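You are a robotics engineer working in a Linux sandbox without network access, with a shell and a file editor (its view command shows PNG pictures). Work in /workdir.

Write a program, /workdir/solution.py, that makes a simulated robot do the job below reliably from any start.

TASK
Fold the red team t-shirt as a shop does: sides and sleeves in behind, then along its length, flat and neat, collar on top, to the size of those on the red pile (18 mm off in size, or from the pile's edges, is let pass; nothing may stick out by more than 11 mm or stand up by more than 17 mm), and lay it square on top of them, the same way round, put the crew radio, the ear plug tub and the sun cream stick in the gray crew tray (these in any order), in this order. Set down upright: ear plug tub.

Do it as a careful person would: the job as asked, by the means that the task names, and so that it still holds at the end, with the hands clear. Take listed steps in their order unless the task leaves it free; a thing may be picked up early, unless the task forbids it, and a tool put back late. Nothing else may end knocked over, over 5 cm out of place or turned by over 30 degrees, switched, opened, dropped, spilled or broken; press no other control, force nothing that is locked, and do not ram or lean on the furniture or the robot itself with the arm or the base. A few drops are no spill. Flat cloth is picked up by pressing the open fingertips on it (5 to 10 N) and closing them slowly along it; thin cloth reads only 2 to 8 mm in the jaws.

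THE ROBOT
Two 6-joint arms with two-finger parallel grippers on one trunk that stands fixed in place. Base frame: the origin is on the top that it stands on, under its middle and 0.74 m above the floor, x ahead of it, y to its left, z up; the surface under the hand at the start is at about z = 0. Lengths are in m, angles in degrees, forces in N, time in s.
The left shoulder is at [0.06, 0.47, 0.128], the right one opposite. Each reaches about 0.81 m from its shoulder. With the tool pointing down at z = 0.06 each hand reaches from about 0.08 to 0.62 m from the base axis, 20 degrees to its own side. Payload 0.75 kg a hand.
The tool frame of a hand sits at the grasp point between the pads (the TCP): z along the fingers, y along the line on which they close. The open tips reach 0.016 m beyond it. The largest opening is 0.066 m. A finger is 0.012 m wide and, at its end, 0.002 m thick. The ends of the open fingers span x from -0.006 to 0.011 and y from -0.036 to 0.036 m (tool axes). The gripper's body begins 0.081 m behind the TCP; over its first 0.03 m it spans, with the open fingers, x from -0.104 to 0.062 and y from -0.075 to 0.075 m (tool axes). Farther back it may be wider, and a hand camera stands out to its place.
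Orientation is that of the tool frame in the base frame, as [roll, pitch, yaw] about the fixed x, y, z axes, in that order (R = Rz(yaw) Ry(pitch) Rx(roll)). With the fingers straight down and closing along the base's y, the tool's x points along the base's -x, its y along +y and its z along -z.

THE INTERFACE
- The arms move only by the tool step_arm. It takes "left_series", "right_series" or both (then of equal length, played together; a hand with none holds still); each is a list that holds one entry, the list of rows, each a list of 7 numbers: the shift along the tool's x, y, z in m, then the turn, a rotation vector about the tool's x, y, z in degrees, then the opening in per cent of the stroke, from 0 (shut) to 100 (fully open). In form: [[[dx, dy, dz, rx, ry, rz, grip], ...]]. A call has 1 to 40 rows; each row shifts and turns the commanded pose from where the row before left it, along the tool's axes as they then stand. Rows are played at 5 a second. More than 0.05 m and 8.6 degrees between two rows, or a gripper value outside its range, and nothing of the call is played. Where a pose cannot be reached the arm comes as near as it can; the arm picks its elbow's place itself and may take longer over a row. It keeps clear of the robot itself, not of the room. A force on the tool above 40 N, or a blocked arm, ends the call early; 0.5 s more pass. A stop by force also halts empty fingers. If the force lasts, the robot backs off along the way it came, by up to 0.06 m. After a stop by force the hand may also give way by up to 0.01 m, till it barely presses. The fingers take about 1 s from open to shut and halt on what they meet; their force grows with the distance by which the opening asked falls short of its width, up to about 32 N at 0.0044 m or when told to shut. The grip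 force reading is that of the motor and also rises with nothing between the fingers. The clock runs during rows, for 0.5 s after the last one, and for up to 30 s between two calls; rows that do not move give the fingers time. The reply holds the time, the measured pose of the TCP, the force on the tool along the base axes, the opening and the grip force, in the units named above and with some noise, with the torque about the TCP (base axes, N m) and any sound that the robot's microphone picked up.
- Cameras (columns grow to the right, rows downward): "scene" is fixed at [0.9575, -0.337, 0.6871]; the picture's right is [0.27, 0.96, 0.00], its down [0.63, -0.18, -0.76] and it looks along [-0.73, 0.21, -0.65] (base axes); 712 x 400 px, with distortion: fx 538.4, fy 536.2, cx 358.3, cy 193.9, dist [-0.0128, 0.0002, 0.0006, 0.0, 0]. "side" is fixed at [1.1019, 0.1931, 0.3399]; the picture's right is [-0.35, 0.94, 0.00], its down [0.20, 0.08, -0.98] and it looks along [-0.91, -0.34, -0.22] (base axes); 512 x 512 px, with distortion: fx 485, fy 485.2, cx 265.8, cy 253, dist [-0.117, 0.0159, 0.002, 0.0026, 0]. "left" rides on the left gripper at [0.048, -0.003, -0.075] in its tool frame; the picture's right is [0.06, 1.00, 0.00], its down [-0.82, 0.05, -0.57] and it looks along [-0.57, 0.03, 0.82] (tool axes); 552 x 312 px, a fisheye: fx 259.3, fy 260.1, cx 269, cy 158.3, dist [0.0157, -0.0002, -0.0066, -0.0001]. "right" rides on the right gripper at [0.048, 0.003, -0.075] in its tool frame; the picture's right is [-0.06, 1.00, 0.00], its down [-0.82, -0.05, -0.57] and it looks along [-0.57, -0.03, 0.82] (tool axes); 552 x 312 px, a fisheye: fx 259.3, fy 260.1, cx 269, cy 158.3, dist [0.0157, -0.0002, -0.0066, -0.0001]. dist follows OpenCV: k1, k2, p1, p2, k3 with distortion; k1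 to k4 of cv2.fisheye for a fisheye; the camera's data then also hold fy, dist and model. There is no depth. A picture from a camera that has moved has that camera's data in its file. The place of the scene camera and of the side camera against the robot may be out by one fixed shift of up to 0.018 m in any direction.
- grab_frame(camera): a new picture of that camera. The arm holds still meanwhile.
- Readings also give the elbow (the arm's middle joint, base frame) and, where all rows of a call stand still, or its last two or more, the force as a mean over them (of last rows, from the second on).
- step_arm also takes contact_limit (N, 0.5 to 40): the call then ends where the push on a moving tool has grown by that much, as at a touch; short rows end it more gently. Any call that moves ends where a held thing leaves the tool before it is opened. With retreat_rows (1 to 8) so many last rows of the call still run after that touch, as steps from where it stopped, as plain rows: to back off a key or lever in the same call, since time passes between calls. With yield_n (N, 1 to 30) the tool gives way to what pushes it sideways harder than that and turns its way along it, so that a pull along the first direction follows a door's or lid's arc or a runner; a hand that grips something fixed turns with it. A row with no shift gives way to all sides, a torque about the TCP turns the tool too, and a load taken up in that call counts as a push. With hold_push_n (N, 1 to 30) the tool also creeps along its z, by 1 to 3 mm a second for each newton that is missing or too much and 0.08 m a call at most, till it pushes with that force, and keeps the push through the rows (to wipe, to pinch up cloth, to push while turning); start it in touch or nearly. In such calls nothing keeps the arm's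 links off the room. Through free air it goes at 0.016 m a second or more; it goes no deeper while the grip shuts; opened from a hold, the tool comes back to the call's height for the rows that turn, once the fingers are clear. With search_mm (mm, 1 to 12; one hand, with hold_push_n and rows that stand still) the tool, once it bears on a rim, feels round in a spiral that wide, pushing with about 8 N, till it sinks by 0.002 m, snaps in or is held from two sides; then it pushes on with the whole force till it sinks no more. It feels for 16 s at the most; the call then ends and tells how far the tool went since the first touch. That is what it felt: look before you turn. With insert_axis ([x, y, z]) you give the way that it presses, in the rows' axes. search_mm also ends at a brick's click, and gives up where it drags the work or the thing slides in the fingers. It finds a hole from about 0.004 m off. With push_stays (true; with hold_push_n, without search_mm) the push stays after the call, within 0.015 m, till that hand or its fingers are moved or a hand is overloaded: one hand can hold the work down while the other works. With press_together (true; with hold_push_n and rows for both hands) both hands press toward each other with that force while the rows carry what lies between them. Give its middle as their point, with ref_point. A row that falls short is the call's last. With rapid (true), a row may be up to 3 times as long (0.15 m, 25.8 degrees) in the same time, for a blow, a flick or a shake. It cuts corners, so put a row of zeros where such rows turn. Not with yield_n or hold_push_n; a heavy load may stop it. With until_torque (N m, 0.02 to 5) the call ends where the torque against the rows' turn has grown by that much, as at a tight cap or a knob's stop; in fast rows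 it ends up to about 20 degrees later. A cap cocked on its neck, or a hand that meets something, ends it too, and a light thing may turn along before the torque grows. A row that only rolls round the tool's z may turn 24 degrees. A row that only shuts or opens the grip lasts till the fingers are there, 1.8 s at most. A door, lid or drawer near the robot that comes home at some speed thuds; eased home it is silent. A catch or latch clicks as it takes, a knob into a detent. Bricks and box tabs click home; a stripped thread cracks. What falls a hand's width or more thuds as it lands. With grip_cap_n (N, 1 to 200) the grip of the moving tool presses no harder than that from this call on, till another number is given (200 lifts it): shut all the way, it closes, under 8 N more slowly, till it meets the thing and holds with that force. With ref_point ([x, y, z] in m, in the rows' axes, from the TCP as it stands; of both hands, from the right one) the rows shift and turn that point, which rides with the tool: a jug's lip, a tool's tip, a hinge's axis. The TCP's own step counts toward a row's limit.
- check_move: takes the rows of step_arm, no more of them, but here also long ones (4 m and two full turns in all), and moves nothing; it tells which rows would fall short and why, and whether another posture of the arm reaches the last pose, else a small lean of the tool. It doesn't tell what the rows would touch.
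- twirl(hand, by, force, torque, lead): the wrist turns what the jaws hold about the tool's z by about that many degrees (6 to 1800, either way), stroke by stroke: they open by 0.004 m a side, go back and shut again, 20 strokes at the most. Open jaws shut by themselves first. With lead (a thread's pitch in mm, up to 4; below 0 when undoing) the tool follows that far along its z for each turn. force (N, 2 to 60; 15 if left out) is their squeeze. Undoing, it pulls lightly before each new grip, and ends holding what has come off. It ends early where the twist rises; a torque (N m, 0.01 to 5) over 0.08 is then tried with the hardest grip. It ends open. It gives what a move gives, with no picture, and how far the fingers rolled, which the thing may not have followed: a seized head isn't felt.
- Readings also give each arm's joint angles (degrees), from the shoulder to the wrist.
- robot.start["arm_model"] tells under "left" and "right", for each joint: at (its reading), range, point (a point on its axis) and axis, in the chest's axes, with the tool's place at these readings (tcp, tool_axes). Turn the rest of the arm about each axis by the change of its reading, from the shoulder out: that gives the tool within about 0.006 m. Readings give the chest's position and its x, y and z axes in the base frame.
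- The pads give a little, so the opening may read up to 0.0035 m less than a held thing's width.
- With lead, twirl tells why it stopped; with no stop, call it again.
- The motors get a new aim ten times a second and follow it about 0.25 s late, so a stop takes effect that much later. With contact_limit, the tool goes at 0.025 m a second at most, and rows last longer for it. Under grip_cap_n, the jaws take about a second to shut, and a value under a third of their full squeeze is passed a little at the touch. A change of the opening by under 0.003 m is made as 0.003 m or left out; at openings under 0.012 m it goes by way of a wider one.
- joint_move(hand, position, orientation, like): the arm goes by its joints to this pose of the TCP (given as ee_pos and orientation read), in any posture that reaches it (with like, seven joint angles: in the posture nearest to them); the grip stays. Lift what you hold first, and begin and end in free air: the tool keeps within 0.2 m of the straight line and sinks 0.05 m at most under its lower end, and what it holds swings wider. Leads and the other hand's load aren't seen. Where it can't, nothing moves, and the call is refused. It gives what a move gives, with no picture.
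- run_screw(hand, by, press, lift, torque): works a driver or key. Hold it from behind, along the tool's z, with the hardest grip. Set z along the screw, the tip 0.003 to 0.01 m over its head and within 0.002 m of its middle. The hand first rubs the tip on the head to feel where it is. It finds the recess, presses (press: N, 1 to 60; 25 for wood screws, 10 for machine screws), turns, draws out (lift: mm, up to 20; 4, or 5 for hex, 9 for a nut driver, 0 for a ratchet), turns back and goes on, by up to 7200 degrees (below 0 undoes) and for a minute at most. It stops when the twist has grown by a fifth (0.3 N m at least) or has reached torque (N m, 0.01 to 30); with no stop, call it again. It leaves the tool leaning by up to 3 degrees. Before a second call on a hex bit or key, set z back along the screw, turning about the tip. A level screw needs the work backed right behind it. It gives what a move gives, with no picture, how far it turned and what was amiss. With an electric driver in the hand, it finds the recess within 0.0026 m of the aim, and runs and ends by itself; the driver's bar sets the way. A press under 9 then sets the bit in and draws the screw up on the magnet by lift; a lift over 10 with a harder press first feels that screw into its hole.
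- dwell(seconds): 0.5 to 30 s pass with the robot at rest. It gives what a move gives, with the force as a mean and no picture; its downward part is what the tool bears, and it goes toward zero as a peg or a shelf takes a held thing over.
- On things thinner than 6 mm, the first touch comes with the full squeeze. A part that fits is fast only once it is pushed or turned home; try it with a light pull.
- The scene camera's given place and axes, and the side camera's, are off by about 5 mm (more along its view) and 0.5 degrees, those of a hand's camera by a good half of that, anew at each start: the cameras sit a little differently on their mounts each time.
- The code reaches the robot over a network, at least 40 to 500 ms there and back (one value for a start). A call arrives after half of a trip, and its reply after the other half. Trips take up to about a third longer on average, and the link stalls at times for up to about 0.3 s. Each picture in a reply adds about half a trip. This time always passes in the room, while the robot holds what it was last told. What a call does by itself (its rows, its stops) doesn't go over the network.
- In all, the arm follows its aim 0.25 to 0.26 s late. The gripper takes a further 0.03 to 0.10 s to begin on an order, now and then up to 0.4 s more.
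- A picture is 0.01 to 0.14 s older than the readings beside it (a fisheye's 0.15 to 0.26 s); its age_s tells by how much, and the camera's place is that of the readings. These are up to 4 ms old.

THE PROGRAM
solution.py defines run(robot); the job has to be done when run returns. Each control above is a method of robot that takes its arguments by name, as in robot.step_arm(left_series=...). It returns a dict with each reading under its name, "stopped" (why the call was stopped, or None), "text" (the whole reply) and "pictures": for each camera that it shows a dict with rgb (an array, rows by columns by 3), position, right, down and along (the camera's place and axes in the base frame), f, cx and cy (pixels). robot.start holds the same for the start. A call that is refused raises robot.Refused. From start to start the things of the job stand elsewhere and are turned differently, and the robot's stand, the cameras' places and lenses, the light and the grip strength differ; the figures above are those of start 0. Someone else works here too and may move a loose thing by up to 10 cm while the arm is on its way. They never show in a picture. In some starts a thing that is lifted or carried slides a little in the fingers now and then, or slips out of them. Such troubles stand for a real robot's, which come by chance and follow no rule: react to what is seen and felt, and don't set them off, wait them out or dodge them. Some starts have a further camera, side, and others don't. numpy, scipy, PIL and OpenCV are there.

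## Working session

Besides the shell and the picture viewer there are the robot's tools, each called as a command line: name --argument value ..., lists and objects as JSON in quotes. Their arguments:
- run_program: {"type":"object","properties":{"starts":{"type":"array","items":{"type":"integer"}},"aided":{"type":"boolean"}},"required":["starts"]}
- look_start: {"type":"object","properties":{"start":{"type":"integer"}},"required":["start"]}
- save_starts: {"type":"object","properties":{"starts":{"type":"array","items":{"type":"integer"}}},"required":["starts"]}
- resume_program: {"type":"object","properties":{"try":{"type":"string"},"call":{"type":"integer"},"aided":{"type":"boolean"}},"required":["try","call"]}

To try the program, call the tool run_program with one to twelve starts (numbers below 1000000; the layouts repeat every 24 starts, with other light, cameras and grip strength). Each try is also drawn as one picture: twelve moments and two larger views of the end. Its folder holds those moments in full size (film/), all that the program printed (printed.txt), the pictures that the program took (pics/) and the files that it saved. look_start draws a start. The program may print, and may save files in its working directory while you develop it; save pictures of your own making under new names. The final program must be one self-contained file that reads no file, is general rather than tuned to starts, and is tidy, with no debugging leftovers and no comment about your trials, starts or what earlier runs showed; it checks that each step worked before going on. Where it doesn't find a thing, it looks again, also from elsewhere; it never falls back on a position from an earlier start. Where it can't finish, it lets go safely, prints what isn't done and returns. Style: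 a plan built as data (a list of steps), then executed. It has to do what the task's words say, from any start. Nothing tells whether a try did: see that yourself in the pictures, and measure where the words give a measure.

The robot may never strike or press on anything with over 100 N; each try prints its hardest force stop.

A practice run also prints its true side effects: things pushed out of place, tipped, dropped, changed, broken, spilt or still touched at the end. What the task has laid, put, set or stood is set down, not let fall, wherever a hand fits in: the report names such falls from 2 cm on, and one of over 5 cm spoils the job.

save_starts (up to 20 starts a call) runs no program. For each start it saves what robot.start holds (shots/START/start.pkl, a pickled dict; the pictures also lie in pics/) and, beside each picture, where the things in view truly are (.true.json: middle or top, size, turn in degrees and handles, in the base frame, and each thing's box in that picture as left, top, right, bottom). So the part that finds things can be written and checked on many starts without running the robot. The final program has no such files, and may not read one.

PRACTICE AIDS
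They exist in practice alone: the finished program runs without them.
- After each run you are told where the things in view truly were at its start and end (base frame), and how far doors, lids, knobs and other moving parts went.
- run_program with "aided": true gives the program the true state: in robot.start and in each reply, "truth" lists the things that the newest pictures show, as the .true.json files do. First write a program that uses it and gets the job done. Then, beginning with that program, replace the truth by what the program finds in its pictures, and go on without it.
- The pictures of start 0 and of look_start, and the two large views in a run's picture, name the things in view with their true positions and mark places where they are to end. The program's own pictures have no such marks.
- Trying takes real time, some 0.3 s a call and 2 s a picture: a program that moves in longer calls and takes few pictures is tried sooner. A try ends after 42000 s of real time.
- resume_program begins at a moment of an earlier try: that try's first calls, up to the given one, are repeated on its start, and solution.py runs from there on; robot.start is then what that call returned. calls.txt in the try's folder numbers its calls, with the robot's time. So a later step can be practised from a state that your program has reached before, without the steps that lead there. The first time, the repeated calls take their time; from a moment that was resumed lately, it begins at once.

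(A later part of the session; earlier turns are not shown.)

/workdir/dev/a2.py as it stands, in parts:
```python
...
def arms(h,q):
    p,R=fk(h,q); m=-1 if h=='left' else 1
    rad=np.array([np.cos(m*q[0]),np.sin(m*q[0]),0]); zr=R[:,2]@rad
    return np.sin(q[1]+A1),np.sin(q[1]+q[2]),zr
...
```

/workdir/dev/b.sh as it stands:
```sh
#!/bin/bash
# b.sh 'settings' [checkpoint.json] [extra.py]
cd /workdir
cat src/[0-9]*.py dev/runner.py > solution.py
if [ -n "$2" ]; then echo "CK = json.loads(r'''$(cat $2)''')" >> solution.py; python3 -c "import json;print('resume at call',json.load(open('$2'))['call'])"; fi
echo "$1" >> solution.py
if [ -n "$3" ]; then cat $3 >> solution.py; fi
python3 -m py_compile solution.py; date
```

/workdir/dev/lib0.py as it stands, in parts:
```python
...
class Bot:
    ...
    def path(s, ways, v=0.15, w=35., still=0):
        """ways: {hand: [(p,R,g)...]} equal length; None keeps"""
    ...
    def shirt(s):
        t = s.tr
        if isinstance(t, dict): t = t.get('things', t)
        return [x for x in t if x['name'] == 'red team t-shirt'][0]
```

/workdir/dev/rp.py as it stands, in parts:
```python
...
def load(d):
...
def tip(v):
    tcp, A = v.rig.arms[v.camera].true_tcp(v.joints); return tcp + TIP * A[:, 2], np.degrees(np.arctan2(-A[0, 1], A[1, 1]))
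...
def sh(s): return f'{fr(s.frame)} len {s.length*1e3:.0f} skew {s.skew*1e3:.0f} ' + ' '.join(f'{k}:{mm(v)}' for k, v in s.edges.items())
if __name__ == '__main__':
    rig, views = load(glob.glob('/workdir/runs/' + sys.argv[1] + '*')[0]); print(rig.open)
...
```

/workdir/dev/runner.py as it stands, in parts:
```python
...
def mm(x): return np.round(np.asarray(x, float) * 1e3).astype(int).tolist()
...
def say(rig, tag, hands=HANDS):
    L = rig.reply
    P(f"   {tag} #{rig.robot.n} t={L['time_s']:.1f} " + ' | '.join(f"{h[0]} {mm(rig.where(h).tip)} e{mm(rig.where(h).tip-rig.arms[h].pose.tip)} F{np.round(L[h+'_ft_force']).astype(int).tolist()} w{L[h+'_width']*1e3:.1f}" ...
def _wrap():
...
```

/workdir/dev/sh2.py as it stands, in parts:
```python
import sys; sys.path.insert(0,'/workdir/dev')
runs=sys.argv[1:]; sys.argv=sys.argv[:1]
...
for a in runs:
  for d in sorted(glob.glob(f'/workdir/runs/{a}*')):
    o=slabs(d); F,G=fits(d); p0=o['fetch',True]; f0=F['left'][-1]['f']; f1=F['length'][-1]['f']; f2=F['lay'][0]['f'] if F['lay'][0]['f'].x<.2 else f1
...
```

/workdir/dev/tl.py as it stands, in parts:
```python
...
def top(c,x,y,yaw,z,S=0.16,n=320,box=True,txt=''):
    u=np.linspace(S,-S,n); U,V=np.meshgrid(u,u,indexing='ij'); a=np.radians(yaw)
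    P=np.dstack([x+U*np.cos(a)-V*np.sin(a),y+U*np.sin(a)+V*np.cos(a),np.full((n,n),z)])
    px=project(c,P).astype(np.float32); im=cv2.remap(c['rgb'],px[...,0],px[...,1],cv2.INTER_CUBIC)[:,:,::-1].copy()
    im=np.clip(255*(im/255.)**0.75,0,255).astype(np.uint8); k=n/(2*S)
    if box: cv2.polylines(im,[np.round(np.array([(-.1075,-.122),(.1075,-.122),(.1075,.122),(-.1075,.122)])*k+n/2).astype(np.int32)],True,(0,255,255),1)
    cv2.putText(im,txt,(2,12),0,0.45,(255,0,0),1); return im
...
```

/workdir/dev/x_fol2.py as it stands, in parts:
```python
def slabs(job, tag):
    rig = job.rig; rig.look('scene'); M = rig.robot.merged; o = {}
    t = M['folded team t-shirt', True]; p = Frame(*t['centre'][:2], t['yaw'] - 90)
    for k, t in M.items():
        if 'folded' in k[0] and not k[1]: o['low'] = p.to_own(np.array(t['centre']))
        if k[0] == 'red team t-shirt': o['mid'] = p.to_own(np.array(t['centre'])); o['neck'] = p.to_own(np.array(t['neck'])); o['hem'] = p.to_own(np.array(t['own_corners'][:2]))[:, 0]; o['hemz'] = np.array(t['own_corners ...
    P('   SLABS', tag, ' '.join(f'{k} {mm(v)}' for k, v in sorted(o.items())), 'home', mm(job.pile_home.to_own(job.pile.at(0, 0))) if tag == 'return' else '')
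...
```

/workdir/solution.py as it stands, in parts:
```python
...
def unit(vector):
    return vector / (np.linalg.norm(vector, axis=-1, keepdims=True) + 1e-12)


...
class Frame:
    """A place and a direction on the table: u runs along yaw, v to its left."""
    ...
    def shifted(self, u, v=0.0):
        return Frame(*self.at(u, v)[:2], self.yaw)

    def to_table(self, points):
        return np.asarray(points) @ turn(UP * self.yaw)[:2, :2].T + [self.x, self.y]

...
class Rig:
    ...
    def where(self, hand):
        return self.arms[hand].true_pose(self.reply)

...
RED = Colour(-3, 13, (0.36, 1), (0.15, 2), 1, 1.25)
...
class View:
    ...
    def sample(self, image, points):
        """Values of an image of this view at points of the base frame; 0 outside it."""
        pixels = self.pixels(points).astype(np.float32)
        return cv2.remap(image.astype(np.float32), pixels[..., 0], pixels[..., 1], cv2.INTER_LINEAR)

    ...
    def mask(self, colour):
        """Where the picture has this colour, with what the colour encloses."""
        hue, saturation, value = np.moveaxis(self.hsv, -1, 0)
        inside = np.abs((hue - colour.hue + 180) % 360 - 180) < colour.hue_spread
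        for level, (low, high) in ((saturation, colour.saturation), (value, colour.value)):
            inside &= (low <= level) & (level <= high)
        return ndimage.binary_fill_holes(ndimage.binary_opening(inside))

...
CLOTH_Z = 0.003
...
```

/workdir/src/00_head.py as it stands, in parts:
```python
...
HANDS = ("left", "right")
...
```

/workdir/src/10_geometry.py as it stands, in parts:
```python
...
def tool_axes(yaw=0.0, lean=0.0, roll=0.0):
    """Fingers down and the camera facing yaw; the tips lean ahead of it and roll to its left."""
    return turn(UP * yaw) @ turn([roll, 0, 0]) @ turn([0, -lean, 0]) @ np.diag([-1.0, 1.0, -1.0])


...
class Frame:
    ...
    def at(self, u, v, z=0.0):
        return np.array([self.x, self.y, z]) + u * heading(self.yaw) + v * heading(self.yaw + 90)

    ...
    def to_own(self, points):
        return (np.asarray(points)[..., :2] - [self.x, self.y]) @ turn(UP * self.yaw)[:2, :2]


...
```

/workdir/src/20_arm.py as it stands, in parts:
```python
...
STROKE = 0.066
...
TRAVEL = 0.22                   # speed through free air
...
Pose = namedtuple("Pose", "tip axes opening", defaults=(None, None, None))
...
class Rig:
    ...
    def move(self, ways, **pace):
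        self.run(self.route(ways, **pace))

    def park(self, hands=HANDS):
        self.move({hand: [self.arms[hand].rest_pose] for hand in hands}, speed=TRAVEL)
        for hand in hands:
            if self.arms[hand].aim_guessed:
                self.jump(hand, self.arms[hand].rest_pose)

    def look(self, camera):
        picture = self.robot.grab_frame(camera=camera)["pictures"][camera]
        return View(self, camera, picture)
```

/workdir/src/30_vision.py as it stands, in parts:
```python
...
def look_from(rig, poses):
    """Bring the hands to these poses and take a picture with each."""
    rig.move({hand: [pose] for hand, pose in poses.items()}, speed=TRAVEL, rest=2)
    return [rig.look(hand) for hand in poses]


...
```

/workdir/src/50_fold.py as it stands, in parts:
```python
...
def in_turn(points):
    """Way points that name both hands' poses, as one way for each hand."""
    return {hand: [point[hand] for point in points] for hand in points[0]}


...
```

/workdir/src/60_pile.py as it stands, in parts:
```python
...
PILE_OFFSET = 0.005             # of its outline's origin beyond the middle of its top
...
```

View /workdir/view/a.png

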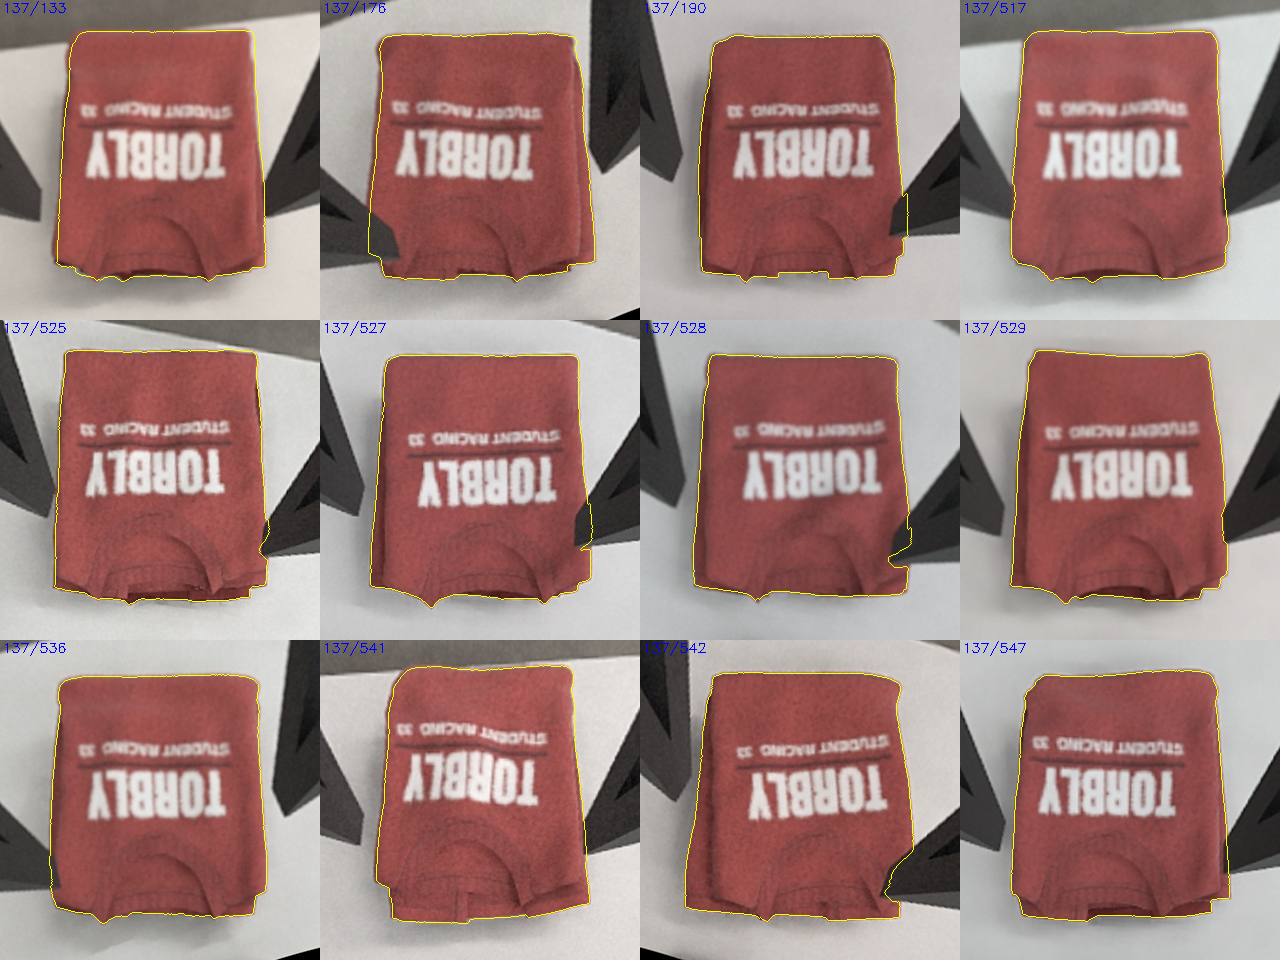

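```bash
cd /workdir; export OMP_NUM_THREADS=1; cp -r src src_old14; cat src/[0-9]*.py > dev/final_138.py; cp dev/final_138.py solution.py
cat dev/sh2.py; for r in 123 124 125 132 133 134 136 137 112 106; do ls runs/${r}_*/pics 2>/dev/null | wc -l; done
cat > dev/pr.py <<'E'
# print as marker
import sys; sys.path.insert(0,'/workdir/dev')
from rp import *
from multiprocessing import Pool
U,Vv=np.meshgrid(np.arange(.085,.19,.001),np.arange(-.082,.0825,.001),indexing='ij')
def white(v): return cv2.GaussianBlur(np.clip((v.rgb[...,1]/(v.rgb[...,0]+1e-3)-.45)/.4,0,1)*(v.rgb[...,1]>.3),(0,0),.6)
def grid(f,z,U=U,V=Vv): return np.dstack([f.to_table(np.dstack([U,V])),z+0*U])
def template(rig,views):
    f=Frame(*rig.open); g=grid(f,CLOTH_Z); S=[]
    for v in views[1:19]:
        ok=v.sample(v.mask(RED),g)>.5; S.append(np.where(ok,v.sample(white(v),g),np.nan))
    return np.nan_to_num(np.nanmedian(S,0)).astype(np.float32)
def locate(T,vs,f0,z,freez=False):
    W=[white(v) for v in vs]; x=np.zeros(4)
    def fr_(x): g=f0.shifted(.135+x[0]*1e-3,x[1]*1e-3); return Frame(g.x,g.y,g.yaw+x[2]).shifted(-.135)
    for sg in (8,3,1.2):
        t=cv2.GaussianBlur(T,(0,0),sg).ravel(); t=unit(t-t.mean())
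        def res(x):
            g=grid(fr_(x),z+x[3]*1e-3*freez); o=[]
            for v,w in zip(vs,W):
                s=cv2.GaussianBlur(v.sample(w*v.inner,g),(0,0),sg).ravel(); o.append(unit(s-s.mean())-t)
            return np.concatenate(o)
        for it in range(8):
            r=res(x); J=np.stack([(res(x+e)-res(x-e))/.8 for e in .4*np.eye(4)],1); x-=np.clip(np.linalg.solve(J.T@J+1e-5*np.eye(4),J.T@r),-6,6)
    return fr_(x),x,1-(r@r)/2/len(vs)
def stages(d):
    rig,views=load(d)
    for v in views: v.inner=None
    prs=[(a,b) for a,b in zip(views,views[1:]) if a.camera=='left' and b.camera=='right' and b.n==a.n+1]
    fin=[p for p in prs if abs(tip(p[0])[1]-tip(p[1])[1])<8 and abs(tip(p[0])[0][2]-.2)<.012 and p[0].n>100]
    pre=[p for p in prs if p[0].n<fin[0][0].n and abs(tip(p[0])[0][2]-.105)<.009 and abs(tip(p[0])[1]+90)<15]
    pk=[p for p in prs if pre[-2][0].n<p[0].n<pre[-1][0].n and abs(tip(p[0])[0][2]-.22)<.012][0]
    lg=[p for p in prs if p[0].n<pre[-2][0].n and abs(tip(p[0])[0][2]-.22)<.012][-1]
    for p in fin+pre+[pk,lg]:
        for v in p: v.inner=ndimage.binary_erosion(v.mask(RED),iterations=2)
    return rig,views,dict(long=lg,pre1=pre[-2],pack=pk,pre2=pre[-1],lay=fin[0],smooth=fin[-1])
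def line(p):
    a,b=tip(p[0])[0],tip(p[1])[0]; return Frame(*((a+b)/2)[:2],np.degrees(np.arctan2(*(a-b)[1::-1]))-90)
def one(d):
    try:
        rig,views,S=stages(d); T=template(rig,views); o=dict(name=d[-12:].replace('_start','/'))
        l1,l2=line(S['pre1']),line(S['pre2']); pile=line(S['lay']).shifted(.15)
        for k,f,z in (('long',l1.shifted(-.254),.012),('pre1',l1.shifted(-.254),.012),('pack',l2.shifted(-.228),.022),('pre2',l2.shifted(-.228),.022),('lay',pile.shifted(-.128),.064),('smooth',pile.shifted(-.128),.064)):
            g,x,c=locate(T,S[k],f,z,True); o[k]=np.r_[x,c]
            o[k+'_each']=np.array([locate(T,[v],g,z+x[3]*1e-3)[1][:3] for v in S[k]])
        return o
    except Exception as e: print(d,repr(e))
if __name__=='__main__':
    import warnings; warnings.simplefilter('ignore')
    R=[r for r in Pool(4).map(one,[d for a in sys.argv[1:] for d in sorted(glob.glob(f'/workdir/runs/{a}*'))]) if r]
    f='/workdir/dev/pr.pkl'; A=pickle.load(open(f,'rb')) if os.path.exists(f) else {}; A.update({r['name']:r for r in R}); pickle.dump(A,open(f,'wb'))
    for r in R[:14]: print(r['name'],*[k+str(r[k].round(1)).replace('  ',' ') for k in ('long','pack','pre2','lay')])
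E
time python3 dev/pr.py 137
```

```text
import sys; sys.path.insert(0,'/workdir/dev')
runs=sys.argv[1:]; sys.argv=sys.argv[:1]
from rp import *
from l6 import slabs
src=open('/workdir/dev/sh.py').read(); exec(src[src.index('import re'):src.index('rows=[]')])
rows=[]
for a in runs:
  for d in sorted(glob.glob(f'/workdir/runs/{a}*')):
    o=slabs(d); F,G=fits(d); p0=o['fetch',True]; f0=F['left'][-1]['f']; f1=F['length'][-1]['f']; f2=F['lay'][0]['f'] if F['lay'][0]['f'].x<.2 else f1
    def nh(s,f): return f.to_own(s[2]/1e3)[1]*1e3, f.to_own(s[1][:2]/1e3)[:,1].mean()*1e3
    n0,h0=nh(o['left'],f0); n1,h1=nh(o['length'],f0); n2,h2=nh(o['lay'],p0)
    c=f0.to_own(o['length'][0]/1e3)*1e3; far=c[np.argsort(c[:,0])[2:]]; far=far[np.argsort(-far[:,1])]
    g2=[f0.to_own(x[0])*1e3 for x in G['lay'][-2]]; g1=[f0.to_own(x[0])*1e3 for x in G['length'][-2]]; g3=[p0.to_own(x[0])*1e3 for x in G['lay'][-1]]
    rows.append(dict(run=int(a),st=int(d[-3:]),neck=n2-n0,hem=h2-h0,n1=n1-n0,h1=h1-h0,fv=far[:,1].mean(),fs=far[0,0]-far[1,0],du2=g2[0][0]-g2[1][0],v2=(g2[0][1]+g2[1][1])/2,du1=g1[0][0]-g1[1][0],v1=(g1[0][1]+g1[1][1])/2,
       du3=g3[0][0]-g3[1][0],v3=(g3[0][1]+g3[1][1])/2,y1=f1.yaw-f0.yaw,y2=f2.yaw-f0.yaw,yp=p0.yaw-f0.yaw,pv=f0.to_own(p0.at(-.12,0))[1]*1e3,gl=G['lay'][-2][0][1],gr=G['lay'][-2][1][1],gl1=G['length'][-2][0][1],gr1=G['length'][-2][1][1],y0=f0.yaw))
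D={k:np.array([r[k] for r in rows],float) for k in rows[0]}; D['sh']=D['neck']-D['hem']; D['one']=np.ones(len(rows)); pickle.dump(D,open('/tmp/D.pkl','wb'))
print(', '.join(f'{k} {v.mean():.1f}±{v.std():.1f}' for k,v in D.items()))
def reg(y,xs):
    X=np.stack([eval(x,{'abs':abs},D) for x in xs+['one']],1); Y=eval(y,{},D); b=np.linalg.lstsq(X,Y,rcond=None)[0]; r=Y-X@b; s=np.sqrt(r@r/(len(Y)-len(b))); se=s*np.sqrt(np.diag(np.linalg.inv(X.T@X)))
    print(y,f'sd {Y.std():.1f} -> {s:.1f}:',', '.join(f'{x} {v:.2f}±{e:.2f}' for x,v,e in zip(xs+['c'],b,se)))
if len(rows)>20:
  for y in ('neck','hem','sh'): reg(y,['du2','v2','du3','v3']); reg(y,['n1','h1','fs','du1','du2','v2','du3','v3','pv','gl','gr','gl1','gr1','y0'])
  reg('y1',['n1','h1','fv']); reg('v2',['n1','h1','fv']); reg('h1',['du1','gl1','gr1','y0'])
1665
1617
2047
2025
2023
2097
1467
1641
1667
1569
137/133 long[-7.3 -4.8 2.4 6.5 0.6] pack[ -8. -56.4  0.9 -31.7  0.3] pre2[ 4.3 5.1 -2.2 0.5 0. ] lay[ 17.1  8.  -0.9 -11.6  0.3]
137/176 long[-3.8 3.6 0.6 5.7 0.7] pack[-38.7 -32.8 -25.3 -46.4  0.3] pre2[ 6. -6.7 -6.1 2.5 0.1] lay[ 98.7  9.1  3.3 -88.  0.3]
137/190 long[-1.7 -4.  0.9 9.3 0.7] pack[ -8. -41.  -0.6  3.8  0.2] pre2[24.2 -1.2 20.6 12.5 -0. ] lay[ 11.1 27.2 -3.6 -10.1  0.4]
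137/517 long[-8.3 3.2 -0.1 -1.1 0.7] pack[ -7.7 -49.3 -0.1 -25.  0.4] pre2[16.2 6.6 -0.5 5.6 0.1] lay[ 23.3  7.5 -2.4 -13.8  0.3]
137/525 long[-6.9 4.1 0.7 2.7 0.7] pack[-11.2  6.6 -1.3 10.2  0.5] pre2[ 5.7 18.3 -16.4  6.9  0.3] lay[ 94.  19.1  2.1 -79.8  0.4]
137/527 long[-4.5 -2.  1.7 4.9 0.7] pack[ -8.4 -35.8  1.9  6.8  0.3] pre2[ 7.4  0.7 -22.4  9.3  0.2] lay[ 12.8  7.2 -6.7 -17.9  0.1]
137/528 long[-5.7 0.1 1.5 4.8 0.7] pack[ -8.3 -35.7  0.7  1.4  0.3] pre2[ 10.9  8.7 -20.5 14.1  0.3] lay[ 18.7 -4.3  3.1 -14.6  0.3]
137/529 long[-6.7 -4.9 1.4 6.8 0.6] pack[-15.9  4.2 -1.6 19.8  0.5] pre2[ 17.9  6.8 -15.6 17.9  0.1] lay[ 9.6  6.  -7.8 -12.1  0.2]
137/536 long[-5.1 4.9 0.5 1.7 0.7] pack[-11.1 -28.8 -0.5  4.1  0.3] pre2[13.9 13.4 -9.5 11.9 0.1] lay[113.6 17.5  2.7 -98.1  0.5]
137/541 long[-5.2 0.8 0.2 3.8 0.8] pack[-12.5 -21.5 -3.2  7.9  0.3] pre2[-42.4  1.2  1.9 -44.7  0.3] lay[ 3.3 13.3 -9.6 12.6 0.4]
137/542 long[-4.7 2.3 -0.9 5.  0.7] pack[ -6.7 -44.3  2.6 -4.2  0.3] pre2[ 1.1 -15.9 -1.3 -9.7  0.1] lay[ 6.3 25.9 -11.3 -5.8  0.3]
137/547 long[-7.3 5.8 0.3 5.4 0.7] pack[-12.9 -8.2  2.4 28.6  0.4] pre2[18.4 11.3 2.  8.9 0.1] lay[ 95.4 41.  -8.5 -71.3  0.4]
real	1m25.922s
user	2m47.611s
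sys	0m0.980s
```

```bash
cd /workdir; export OMP_NUM_THREADS=1; cat > dev/e53.py <<'E'
import sys; sys.path.insert(0,'/workdir/dev')
from pr import *
import warnings; warnings.simplefilter('ignore')
rows=[]
UU,VV=np.meshgrid(np.arange(.28,-.03,-.001),np.arange(.125,-.125,-.001),indexing='ij')
for s in sys.argv[1:]:
    rig,views,S=stages('/workdir/runs/'+s); l1,l2=line(S['pre1']),line(S['pre2']); pile=line(S['lay']).shifted(.15); row=[]
    for v,f,z in ((views[3],Frame(*rig.open),.003),(S['pack'][0],l2.shifted(-.228),.03),(S['pack'][1],l2.shifted(-.228),.03),(S['pre2'][0],l2.shifted(-.228),.03),(S['lay'][0],pile.shifted(-.128),.062)):
        row.append(np.clip(255*(v.sample(v.picture['rgb'],grid(f,z,UU,VV))/255)**.7,0,255).astype(np.uint8)[:,:,::-1])
    rows.append(np.hstack(row))
cv2.imwrite('/workdir/view/b.png',np.vstack(rows))
E
python3 dev/e53.py 137_start542 137_start176 137_start525
```

```text
(no output)
```

View /workdir/view/b.png

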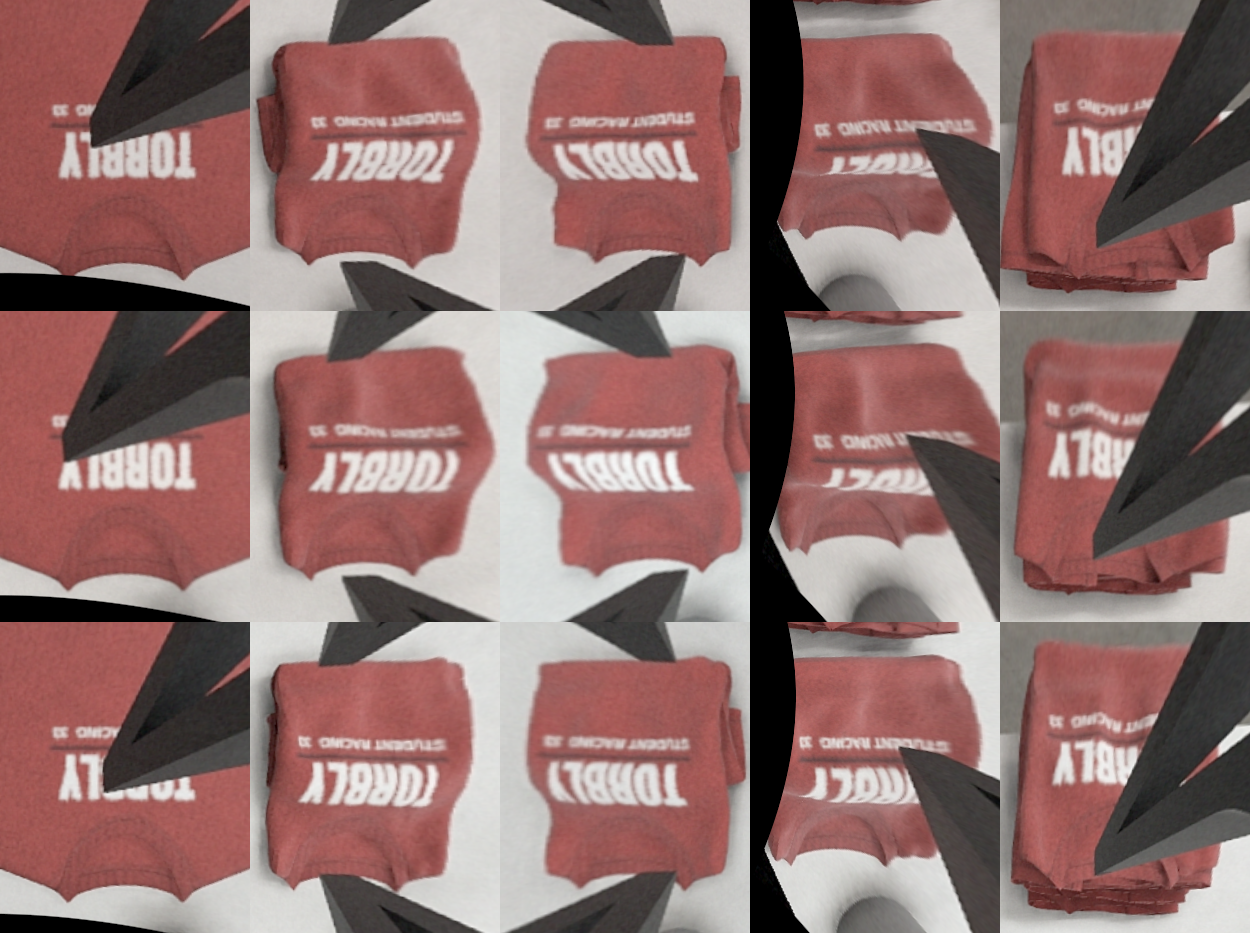

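```bash
cd /workdir; export OMP_NUM_THREADS=1; cat dev/sh.py | head -30; sed -n 1,16p dev/l6.py; python3 dev/sh2.py 072 074 076 086 098 106 112 123 124 2>&1 | tail -12
```

```text
# sh.py RUNS: shear between the halves after the lay
import sys; sys.path.insert(0,'/workdir/dev')
from rp import *
from l6 import slabs
from tl import top
import re
def fits(d):
    o={};step=None;grip={}
    for l in open(d+'/log.txt'):
        if l.startswith('== '): step=l.split()[1]
        m=re.match(r'   shirt fit   \((\S+),(\S+),(\S+)\) len (\S+) skew (\S+) -1:(\[.*?\])(?: 1:(\[.*\]))? misfit',l)
        if m: o.setdefault(step,[]).append(dict(f=Frame(float(m[1])/1e3,float(m[2])/1e3,float(m[3])),len=float(m[4]),skew=float(m[5]),r=json.loads(m[6]),l=json.loads(m[7] or '0')))
        m=re.findall(r'[lr] (\[[^\]]*\]) e\S+ \S+ \S+ F\S+ \S+ \S+ w(\S+)',l)
        if len(m)==2 and 'work_cloth' in l: grip.setdefault(step,[]).append([(np.array(json.loads(a))/1e3,float(w)) for a,w in m])
    return o,grip
rows=[]
for a in sys.argv[1:]:
  for d in sorted(glob.glob(f'/workdir/runs/{a}*')):
    try:
        o=slabs(d); F,G=fits(d); last='smooth' if 'smooth' in o else 'lay'; p0=o['fetch',True]; E=[]
        for c,side in zip([c for c in pickle.load(open(d+f'/{last}.pkl','rb')) if c['name'] in HANDS][-2:],(1,-1)):
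            im=top(c,p0.x,p0.y,p0.yaw,0.058,box=False).astype(float); red=(im[...,2]>1.25*im[...,1])&(im[...,2]>45); red=ndimage.binary_opening(red,iterations=1)
            red=red[:,:160] if side>0 else red[:,:159:-1]
            e=np.where(red.any(1),160-red.argmax(1),0); E.append(int(e[200:285].max()))
    except Exception as e: print(d,repr(e)); continue
    def nh(s,f): return f.to_own(s[2]/1e3)[1]*1e3, f.to_own(s[1][:2]/1e3)[:,1].mean()*1e3
    f0=F['left'][-1]; n0,h0=nh(o['left'],f0['f']); f1=F['length'][-1]; n1,h1=nh(o['length'],f1['f']); n2,h2=nh(o[last],p0); f2=F['lay'][0]
    g1,g2=G['length'][0],G['lay'][-2]
    du1=(f0['f'].to_own(g1[0][0])-f0['f'].to_own(g1[1][0]))[0]*1e3; du2=(f1['f'].to_own(g2[0][0])-f1['f'].to_own(g2[1][0]))[0]*1e3
    sl=lambda s:(s[1][3][1]-s[1][2][1])
# l6.py run: runner runs up to lay: slide, edges
import sys; sys.path.insert(0,'/workdir/dev')
from rp import *
from tl import top
import re
def slabs(d):
    o={};step=None
    for l in open(d+'/log.txt'):
        if l.startswith('== '): step=l.split()[1]
        m=re.match(r'   TRUE folded.*(\[.*\]) (\S+)',l)
        if m: c=json.loads(m[1]); o[step,c[2]>20]=Frame(c[0]/1e3,c[1]/1e3,float(m[2])-90)
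        m=re.match(r'   TRUE shirt corners (.*) own (.*) neck (.*) top (.*)',l)
        if m: o[step]=[np.array(json.loads(x)) for x in m.groups()]
    return o
if __name__=='__main__':
  ims=[]
Traceback (most recent call last):
  File "/workdir/dev/sh2.py", line 9, in <module>
    o=slabs(d); F,G=fits(d); p0=o['fetch',True]; f0=F['left'][-1]['f']; f1=F['length'][-1]['f']; f2=F['lay'][0]['f'] if F['lay'][0]['f'].x<.2 else f1
  File "/workdir/dev/l6.py", line 8, in slabs
    for l in open(d+'/log.txt'):
             ~~~~^^^^^^^^^^^^^^
FileNotFoundError: [Errno 2] No such file or directory: '/workdir/runs/098_start253/log.txt'
```

```bash
cd /workdir; export OMP_NUM_THREADS=1; for r in $(ls runs | cut -c1-3 | uniq); do n=$(grep -l "== lay" runs/${r}_*/log.txt 2>/dev/null | xargs -r grep -l "== left" | xargs -r grep -l "TRUE shirt" | wc -l); [ $n -gt 3 ] && echo -n "$r:$n "; done; echo; python3 dev/sh2.py 072 074 076 106 112 123 124 2>&1 | tail -12
```

```text
068:5 069:12 070:12 071:12 072:12 074:12 075:12 076:12 086:12 106:12 112:12 123:12 124:12 
run 98.1±21.7, st 185.2±26.8, neck -3.3±10.3, hem 2.6±9.5, n1 -0.6±4.7, h1 0.1±5.6, fv -1.7±3.4, fs -0.4±4.5, du2 3.0±4.9, v2 -1.4±2.9, du1 -0.0±1.4, v1 -1.1±1.2, du3 3.3±2.2, v3 -1.2±4.0, y1 -1.2±1.7, y2 -1.3±1.8, yp -0.2±2.2, pv -4.3±6.0, gl 5.1±1.2, gr 5.9±1.0, gl1 5.5±1.2, gr1 5.8±1.3, y0 0.8±0.9, sh -5.9±13.8, one 1.0±0.0
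neck sd 10.3 -> 10.4: du2 -0.37±0.27, v2 0.30±0.42, du3 0.71±0.59, v3 0.55±0.34, c -3.40±2.04
neck sd 10.3 -> 8.8: n1 1.05±0.35, h1 0.13±0.22, fs 0.18±0.24, du1 -1.38±0.78, du2 -1.25±0.36, v2 -0.26±0.52, du3 1.07±0.54, v3 0.85±0.43, pv -0.18±0.28, gl 2.31±0.89, gr -1.43±1.01, gl1 1.71±0.93, gr1 1.14±0.88, y0 0.67±1.32, c -22.44±10.13
hem sd 9.5 -> 9.1: du2 -0.29±0.24, v2 -0.77±0.37, du3 1.22±0.53, v3 0.63±0.30, c -0.88±1.80
hem sd 9.5 -> 7.9: n1 -1.08±0.31, h1 0.66±0.19, fs 0.09±0.21, du1 -1.11±0.70, du2 0.52±0.32, v2 0.39±0.47, du3 1.07±0.48, v3 0.14±0.39, pv -0.37±0.25, gl 2.70±0.80, gr 0.34±0.90, gl1 0.63±0.83, gr1 -0.35±0.79, y0 0.34±1.18, c -21.56±9.05
sh sd 13.8 -> 13.8: du2 -0.09±0.36, v2 1.06±0.56, du3 -0.51±0.79, v3 -0.08±0.46, c -2.52±2.72
sh sd 13.8 -> 12.3: n1 2.13±0.49, h1 -0.53±0.30, fs 0.09±0.33, du1 -0.27±1.10, du2 -1.77±0.51, v2 -0.65±0.74, du3 -0.00±0.76, v3 0.71±0.61, pv 0.19±0.39, gl -0.39±1.25, gr -1.77±1.41, gl1 1.09±1.30, gr1 1.50±1.24, y0 0.32±1.85, c -0.87±14.21
y1 sd 1.7 -> 0.9: n1 -0.27±0.02, h1 0.07±0.02, fv 0.15±0.03, c -1.16±0.11
v2 sd 2.9 -> 2.4: n1 0.18±0.06, h1 -0.11±0.05, fv 0.37±0.08, c -0.67±0.29
h1 sd 5.6 -> 5.6: du1 0.33±0.45, gl1 -0.53±0.53, gr1 0.74±0.48, y0 -0.81±0.73, c -0.61±4.05
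```

```bash
cd /workdir; export OMP_NUM_THREADS=1
cat > dev/x_st.py <<'E'

def state(job, tag, pics=True):
    rig = job.rig
    if pics:
        look_from(rig, {h: Pose(job.pile.at(-0.03, a.side * 0.13, 0.2), tool_axes(job.pile.yaw - 90 * a.side, -8), STROKE) for h, a in rig.arms.items()})
        for c in VIEWS[-2:]: c['tag'] = tag; c['pile'] = astuple(job.pile.shifted(-PILE_OFFSET))
    rig.look('scene'); M = rig.robot.merged; p = job.pile.shifted(-PILE_OFFSET); t = M['red team t-shirt', False]; own = np.array(t['own_corners'])
    print(tag, 'neck', mm(p.to_own(np.array(t['neck']))), 'hem', mm(p.to_own(own[:2])), 'sleeves', mm(p.to_own(own[2:])), 'mid', mm(p.to_own(np.array(t['centre']))), 'top', mm(t['top_z']),
          'box', mm(p.to_own(np.array(t['corners']))), 'slab', [mm(p.to_own(np.array(x['centre']))) for k, x in M.items() if 'folded' in k[0] and k[1]],
          *([] if pics else ['F', [np.round(rig.reply[h + '_ft_force'][2]) for h in HANDS], 'z', [mm(rig.where(h).tip[2]) for h in HANDS]]))
def swing(job, d, z, u=0.068, v=0.06, lean=38, hands=HANDS, opening=0.06):
    rig, f = job.rig, job.shirt.frame; pivot = f.shifted(0.24); a = -np.degrees(d / 0.22)
    way = [{h: Pose(replace(pivot, yaw=f.yaw + s * a).at(u - 0.24, rig.arms[h].side * v, z + r), tool_axes(f.yaw + s * a - 90 * rig.arms[h].side, lean), opening) for h in hands}
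           for s, r in ((0, 0.065), (0, 0.015), (0, 0), (1, 0), (1, 0.02), (1, 0.065))]
    rig.move(in_turn(way[:2]), speed=TRAVEL); rig.move(in_turn(way[2:3]), speed=0.05, rest=1); state(job, 'down', False)
    rig.move(in_turn(way[3:5]), speed=0.04); rig.move(in_turn(way[5:]), speed=TRAVEL)
def trial(job):
    state(job, 'start'); exec(TRIAL); job.rig.park()
PLAN = [s._replace(action=trial) if s.name == 'smooth' else s for s in PLAN]
E
cat > dev/st.py <<'E'
import sys; sys.path.insert(0,'/workdir/dev')
from tl import *
ims=[]
for a in sys.argv[1:]:
  for d in sorted(glob.glob(f'/workdir/runs/{a}*')):
    V=[c for c in pickle.load(open(d+'/smooth.pkl','rb')) if 'tag' in c]
    for l,r in zip(V[::2],V[1::2]): ims.append(np.hstack([top(l,*l['pile'],.06,txt=d[-12:].replace('_start','/')+' '+l['tag'])[:,:160],top(r,*r['pile'],.06)[:,160:]]))
while len(ims)%4: ims.append(np.zeros_like(ims[0]))
cv2.imwrite('/workdir/view/a.png',np.vstack([np.hstack(ims[i:i+4]) for i in range(0,len(ims),4)]))
E
dev/b.sh "STOP='smooth'; SNAP=False; SIDES=(); TRIAL=\"swing(job,.015,.061); state(job,'a'); swing(job,.015,.056); state(job,'b'); smooth_shirt(job); state(job,'sm')\"" runs/137_start542/ck_lay.json dev/x_st.py
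```

```text
resume at call 143
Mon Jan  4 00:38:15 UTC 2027
```

resume_program --try "137_start542" --call 143 --aided true

```text
start 542: the program ran to its end; ended at 304 s after 38 calls; force stops 0; side effects: te pile was pushed out of place; picture: runs/138_start542/film.png
truly, at the start (base frame, m): red team t-shirt middle [0.321, 0.0, 0.002], its own corners (two of the hem, then the upper outer ends) [[0.581, -0.182, 0.002], [0.581, 0.182, 0.003], [0.194, 0.274, 0.003], [0.194, -0.274, 0.003]], the middle of its top edge [0.097, 0.0, 0.002], 100% lying open; crew radio middle [0.389, -0.239, 0.015], turned 91.0 degrees; gray crew tray top [0.335, -0.4, 0.004], turned 90.0 degrees; ear plug tub middle [0.55, -0.398, 0.023], turned 118.0 degrees; sun cream stick middle [0.525, -0.329, 0.035], turned 122.0 degrees; folded team t-shirt middle [0.361, 0.419, 0.031], turned 107.0 degrees; folded team t-shirt middle [0.363, 0.41, 0.01], turned 105.0 degrees; gray crew tray middle [0.335, -0.4, 0.015], turned 90.0 degrees
truly, at the end (base frame, m): red team t-shirt middle [0.508, -0.018, 0.052], its own corners (two of the hem, then the upper outer ends) [[0.375, -0.042, 0.052], [0.388, 0.047, 0.053], [0.465, -0.083, 0.058], [0.48, 0.049, 0.051]], the middle of its top edge [0.395, -0.026, 0.049], 28% lying open; crew radio middle [0.389, -0.239, 0.015], turned 91.0 degrees; gray crew tray top [0.335, -0.4, 0.004], turned 90.0 degrees; ear plug tub middle [0.55, -0.398, 0.023], turned 118.0 degrees; sun cream stick middle [0.525, -0.329, 0.035], turned 122.0 degrees; gray crew tray middle [0.335, -0.4, 0.015], turned 90.0 degrees
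start neck [-103, -13] hem [[-122, -29], [-113, 59]] sleeves [[-31, -66], [-21, 65]] mid [9, -1] top 76 box [[-103, 125], [-121, -95], [108, -98], [125, 86]] slab [[0, 4]]
down neck [-103, -13] hem [[-122, -29], [-113, 59]] sleeves [[-31, -67], [-21, 65]] mid [9, -1] top 75 box [[-103, 125], [-121, -95], [108, -98], [124, 86]] slab [[0, 4]] F [np.float64(1.0), np.float64(3.0)] z [64, 64]
a neck [-103, -13] hem [[-122, -29], [-113, 59]] sleeves [[-31, -67], [-21, 65]] mid [9, -1] top 75 box [[-103, 125], [-121, -95], [108, -98], [125, 86]] slab [[0, 4]]
down neck [-102, -13] hem [[-122, -29], [-113, 59]] sleeves [[-30, -66], [-21, 65]] mid [9, -1] top 72 box [[-103, 124], [-121, -94], [108, -98], [124, 86]] slab [[0, 4]] F [np.float64(2.0), np.float64(4.0)] z [59, 59]
b neck [-102, -11] hem [[-123, -27], [-113, 60]] sleeves [[-31, -66], [-21, 65]] mid [9, 0] top 71 box [[-103, 125], [-121, -93], [108, -98], [125, 86]] slab [[0, 4]]
sm neck [-103, -13] hem [[-123, -29], [-113, 60]] sleeves [[-31, -67], [-21, 65]] mid [9, -1] top 69 box [[-103, 125], [-121, -95], [108, -98], [123, 87]] slab [[0, 4]]
```

```bash
cd /workdir; export OMP_NUM_THREADS=1; sed -i "s/np.round(rig.reply\[h + '_ft_force'\]\[2\])/round(rig.reply[h + '_ft_force'][2])/" dev/x_st.py; dev/b.sh "STOP='smooth'; SNAP=False; SIDES=(); TRIAL=\"swing(job,.015,.052); state(job,'a'); swing(job,.015,.048); state(job,'b'); swing(job,.015,.044); state(job,'c')\"" runs/137_start542/ck_lay.json dev/x_st.py
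```

```text
resume at call 143
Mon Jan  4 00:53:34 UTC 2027
```

resume_program --try "137_start542" --call 143 --aided true

```text
start 542: the program ran to its end; ended at 291 s after 32 calls; force stops 0; side effects: te pile was pushed out of place; picture: runs/139_start542/film.png
truly, at the start (base frame, m): red team t-shirt middle [0.321, 0.0, 0.002], its own corners (two of the hem, then the upper outer ends) [[0.581, -0.182, 0.002], [0.581, 0.182, 0.003], [0.194, 0.274, 0.003], [0.194, -0.274, 0.003]], the middle of its top edge [0.097, 0.0, 0.002], 100% lying open; crew radio middle [0.389, -0.239, 0.015], turned 91.0 degrees; gray crew tray top [0.335, -0.4, 0.004], turned 90.0 degrees; ear plug tub middle [0.55, -0.398, 0.023], turned 118.0 degrees; sun cream stick middle [0.525, -0.329, 0.035], turned 122.0 degrees; folded team t-shirt middle [0.361, 0.419, 0.031], turned 107.0 degrees; folded team t-shirt middle [0.363, 0.41, 0.01], turned 105.0 degrees; gray crew tray middle [0.335, -0.4, 0.015], turned 90.0 degrees
truly, at the end (base frame, m): red team t-shirt middle [0.508, -0.016, 0.052], its own corners (two of the hem, then the upper outer ends) [[0.376, -0.039, 0.052], [0.389, 0.054, 0.053], [0.465, -0.081, 0.056], [0.48, 0.05, 0.051]], the middle of its top edge [0.397, -0.018, 0.047], 28% lying open; crew radio middle [0.389, -0.239, 0.015], turned 91.0 degrees; gray crew tray top [0.335, -0.4, 0.004], turned 90.0 degrees; ear plug tub middle [0.55, -0.398, 0.023], turned 118.0 degrees; sun cream stick middle [0.525, -0.329, 0.035], turned 122.0 degrees; gray crew tray middle [0.335, -0.4, 0.015], turned 90.0 degrees
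start neck [-103, -13] hem [[-122, -29], [-113, 59]] sleeves [[-31, -66], [-21, 65]] mid [9, -1] top 76 box [[-103, 125], [-121, -95], [108, -98], [125, 86]] slab [[0, 4]]
down neck [-102, -13] hem [[-122, -29], [-112, 60]] sleeves [[-31, -67], [-21, 65]] mid [9, -1] top 71 box [[-103, 124], [-121, -94], [108, -98], [124, 86]] slab [[0, 4]] F [3, 4] z [56, 57]
a neck [-102, -11] hem [[-122, -28], [-113, 63]] sleeves [[-31, -67], [-21, 65]] mid [9, -1] top 72 box [[-102, 126], [-121, -93], [108, -98], [125, 86]] slab [[0, 4]]
down neck [-101, -11] hem [[-122, -28], [-112, 63]] sleeves [[-30, -66], [-21, 65]] mid [9, 0] top 70 box [[-103, 125], [-120, -89], [108, -98], [124, 86]] slab [[0, 4]] F [6, 7] z [55, 54]
b neck [-101, -8] hem [[-122, -27], [-113, 66]] sleeves [[-31, -66], [-21, 66]] mid [9, 0] top 70 box [[-102, 127], [-120, -90], [108, -98], [125, 86]] slab [[0, 4]]
down neck [-101, -8] hem [[-122, -27], [-112, 65]] sleeves [[-31, -65], [-21, 65]] mid [9, 0] top 70 box [[-102, 127], [-119, -89], [108, -98], [125, 86]] slab [[1, 4]] F [9, 9] z [54, 53]
c neck [-101, -5] hem [[-122, -26], [-112, 67]] sleeves [[-31, -65], [-21, 66]] mid [9, 1] top 70 box [[-102, 127], [-120, -89], [107, -98], [125, 86]] slab [[1, 4]]
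```

```bash
cd /workdir; python3 dev/st.py 138 139
```

```text
(no output)
```

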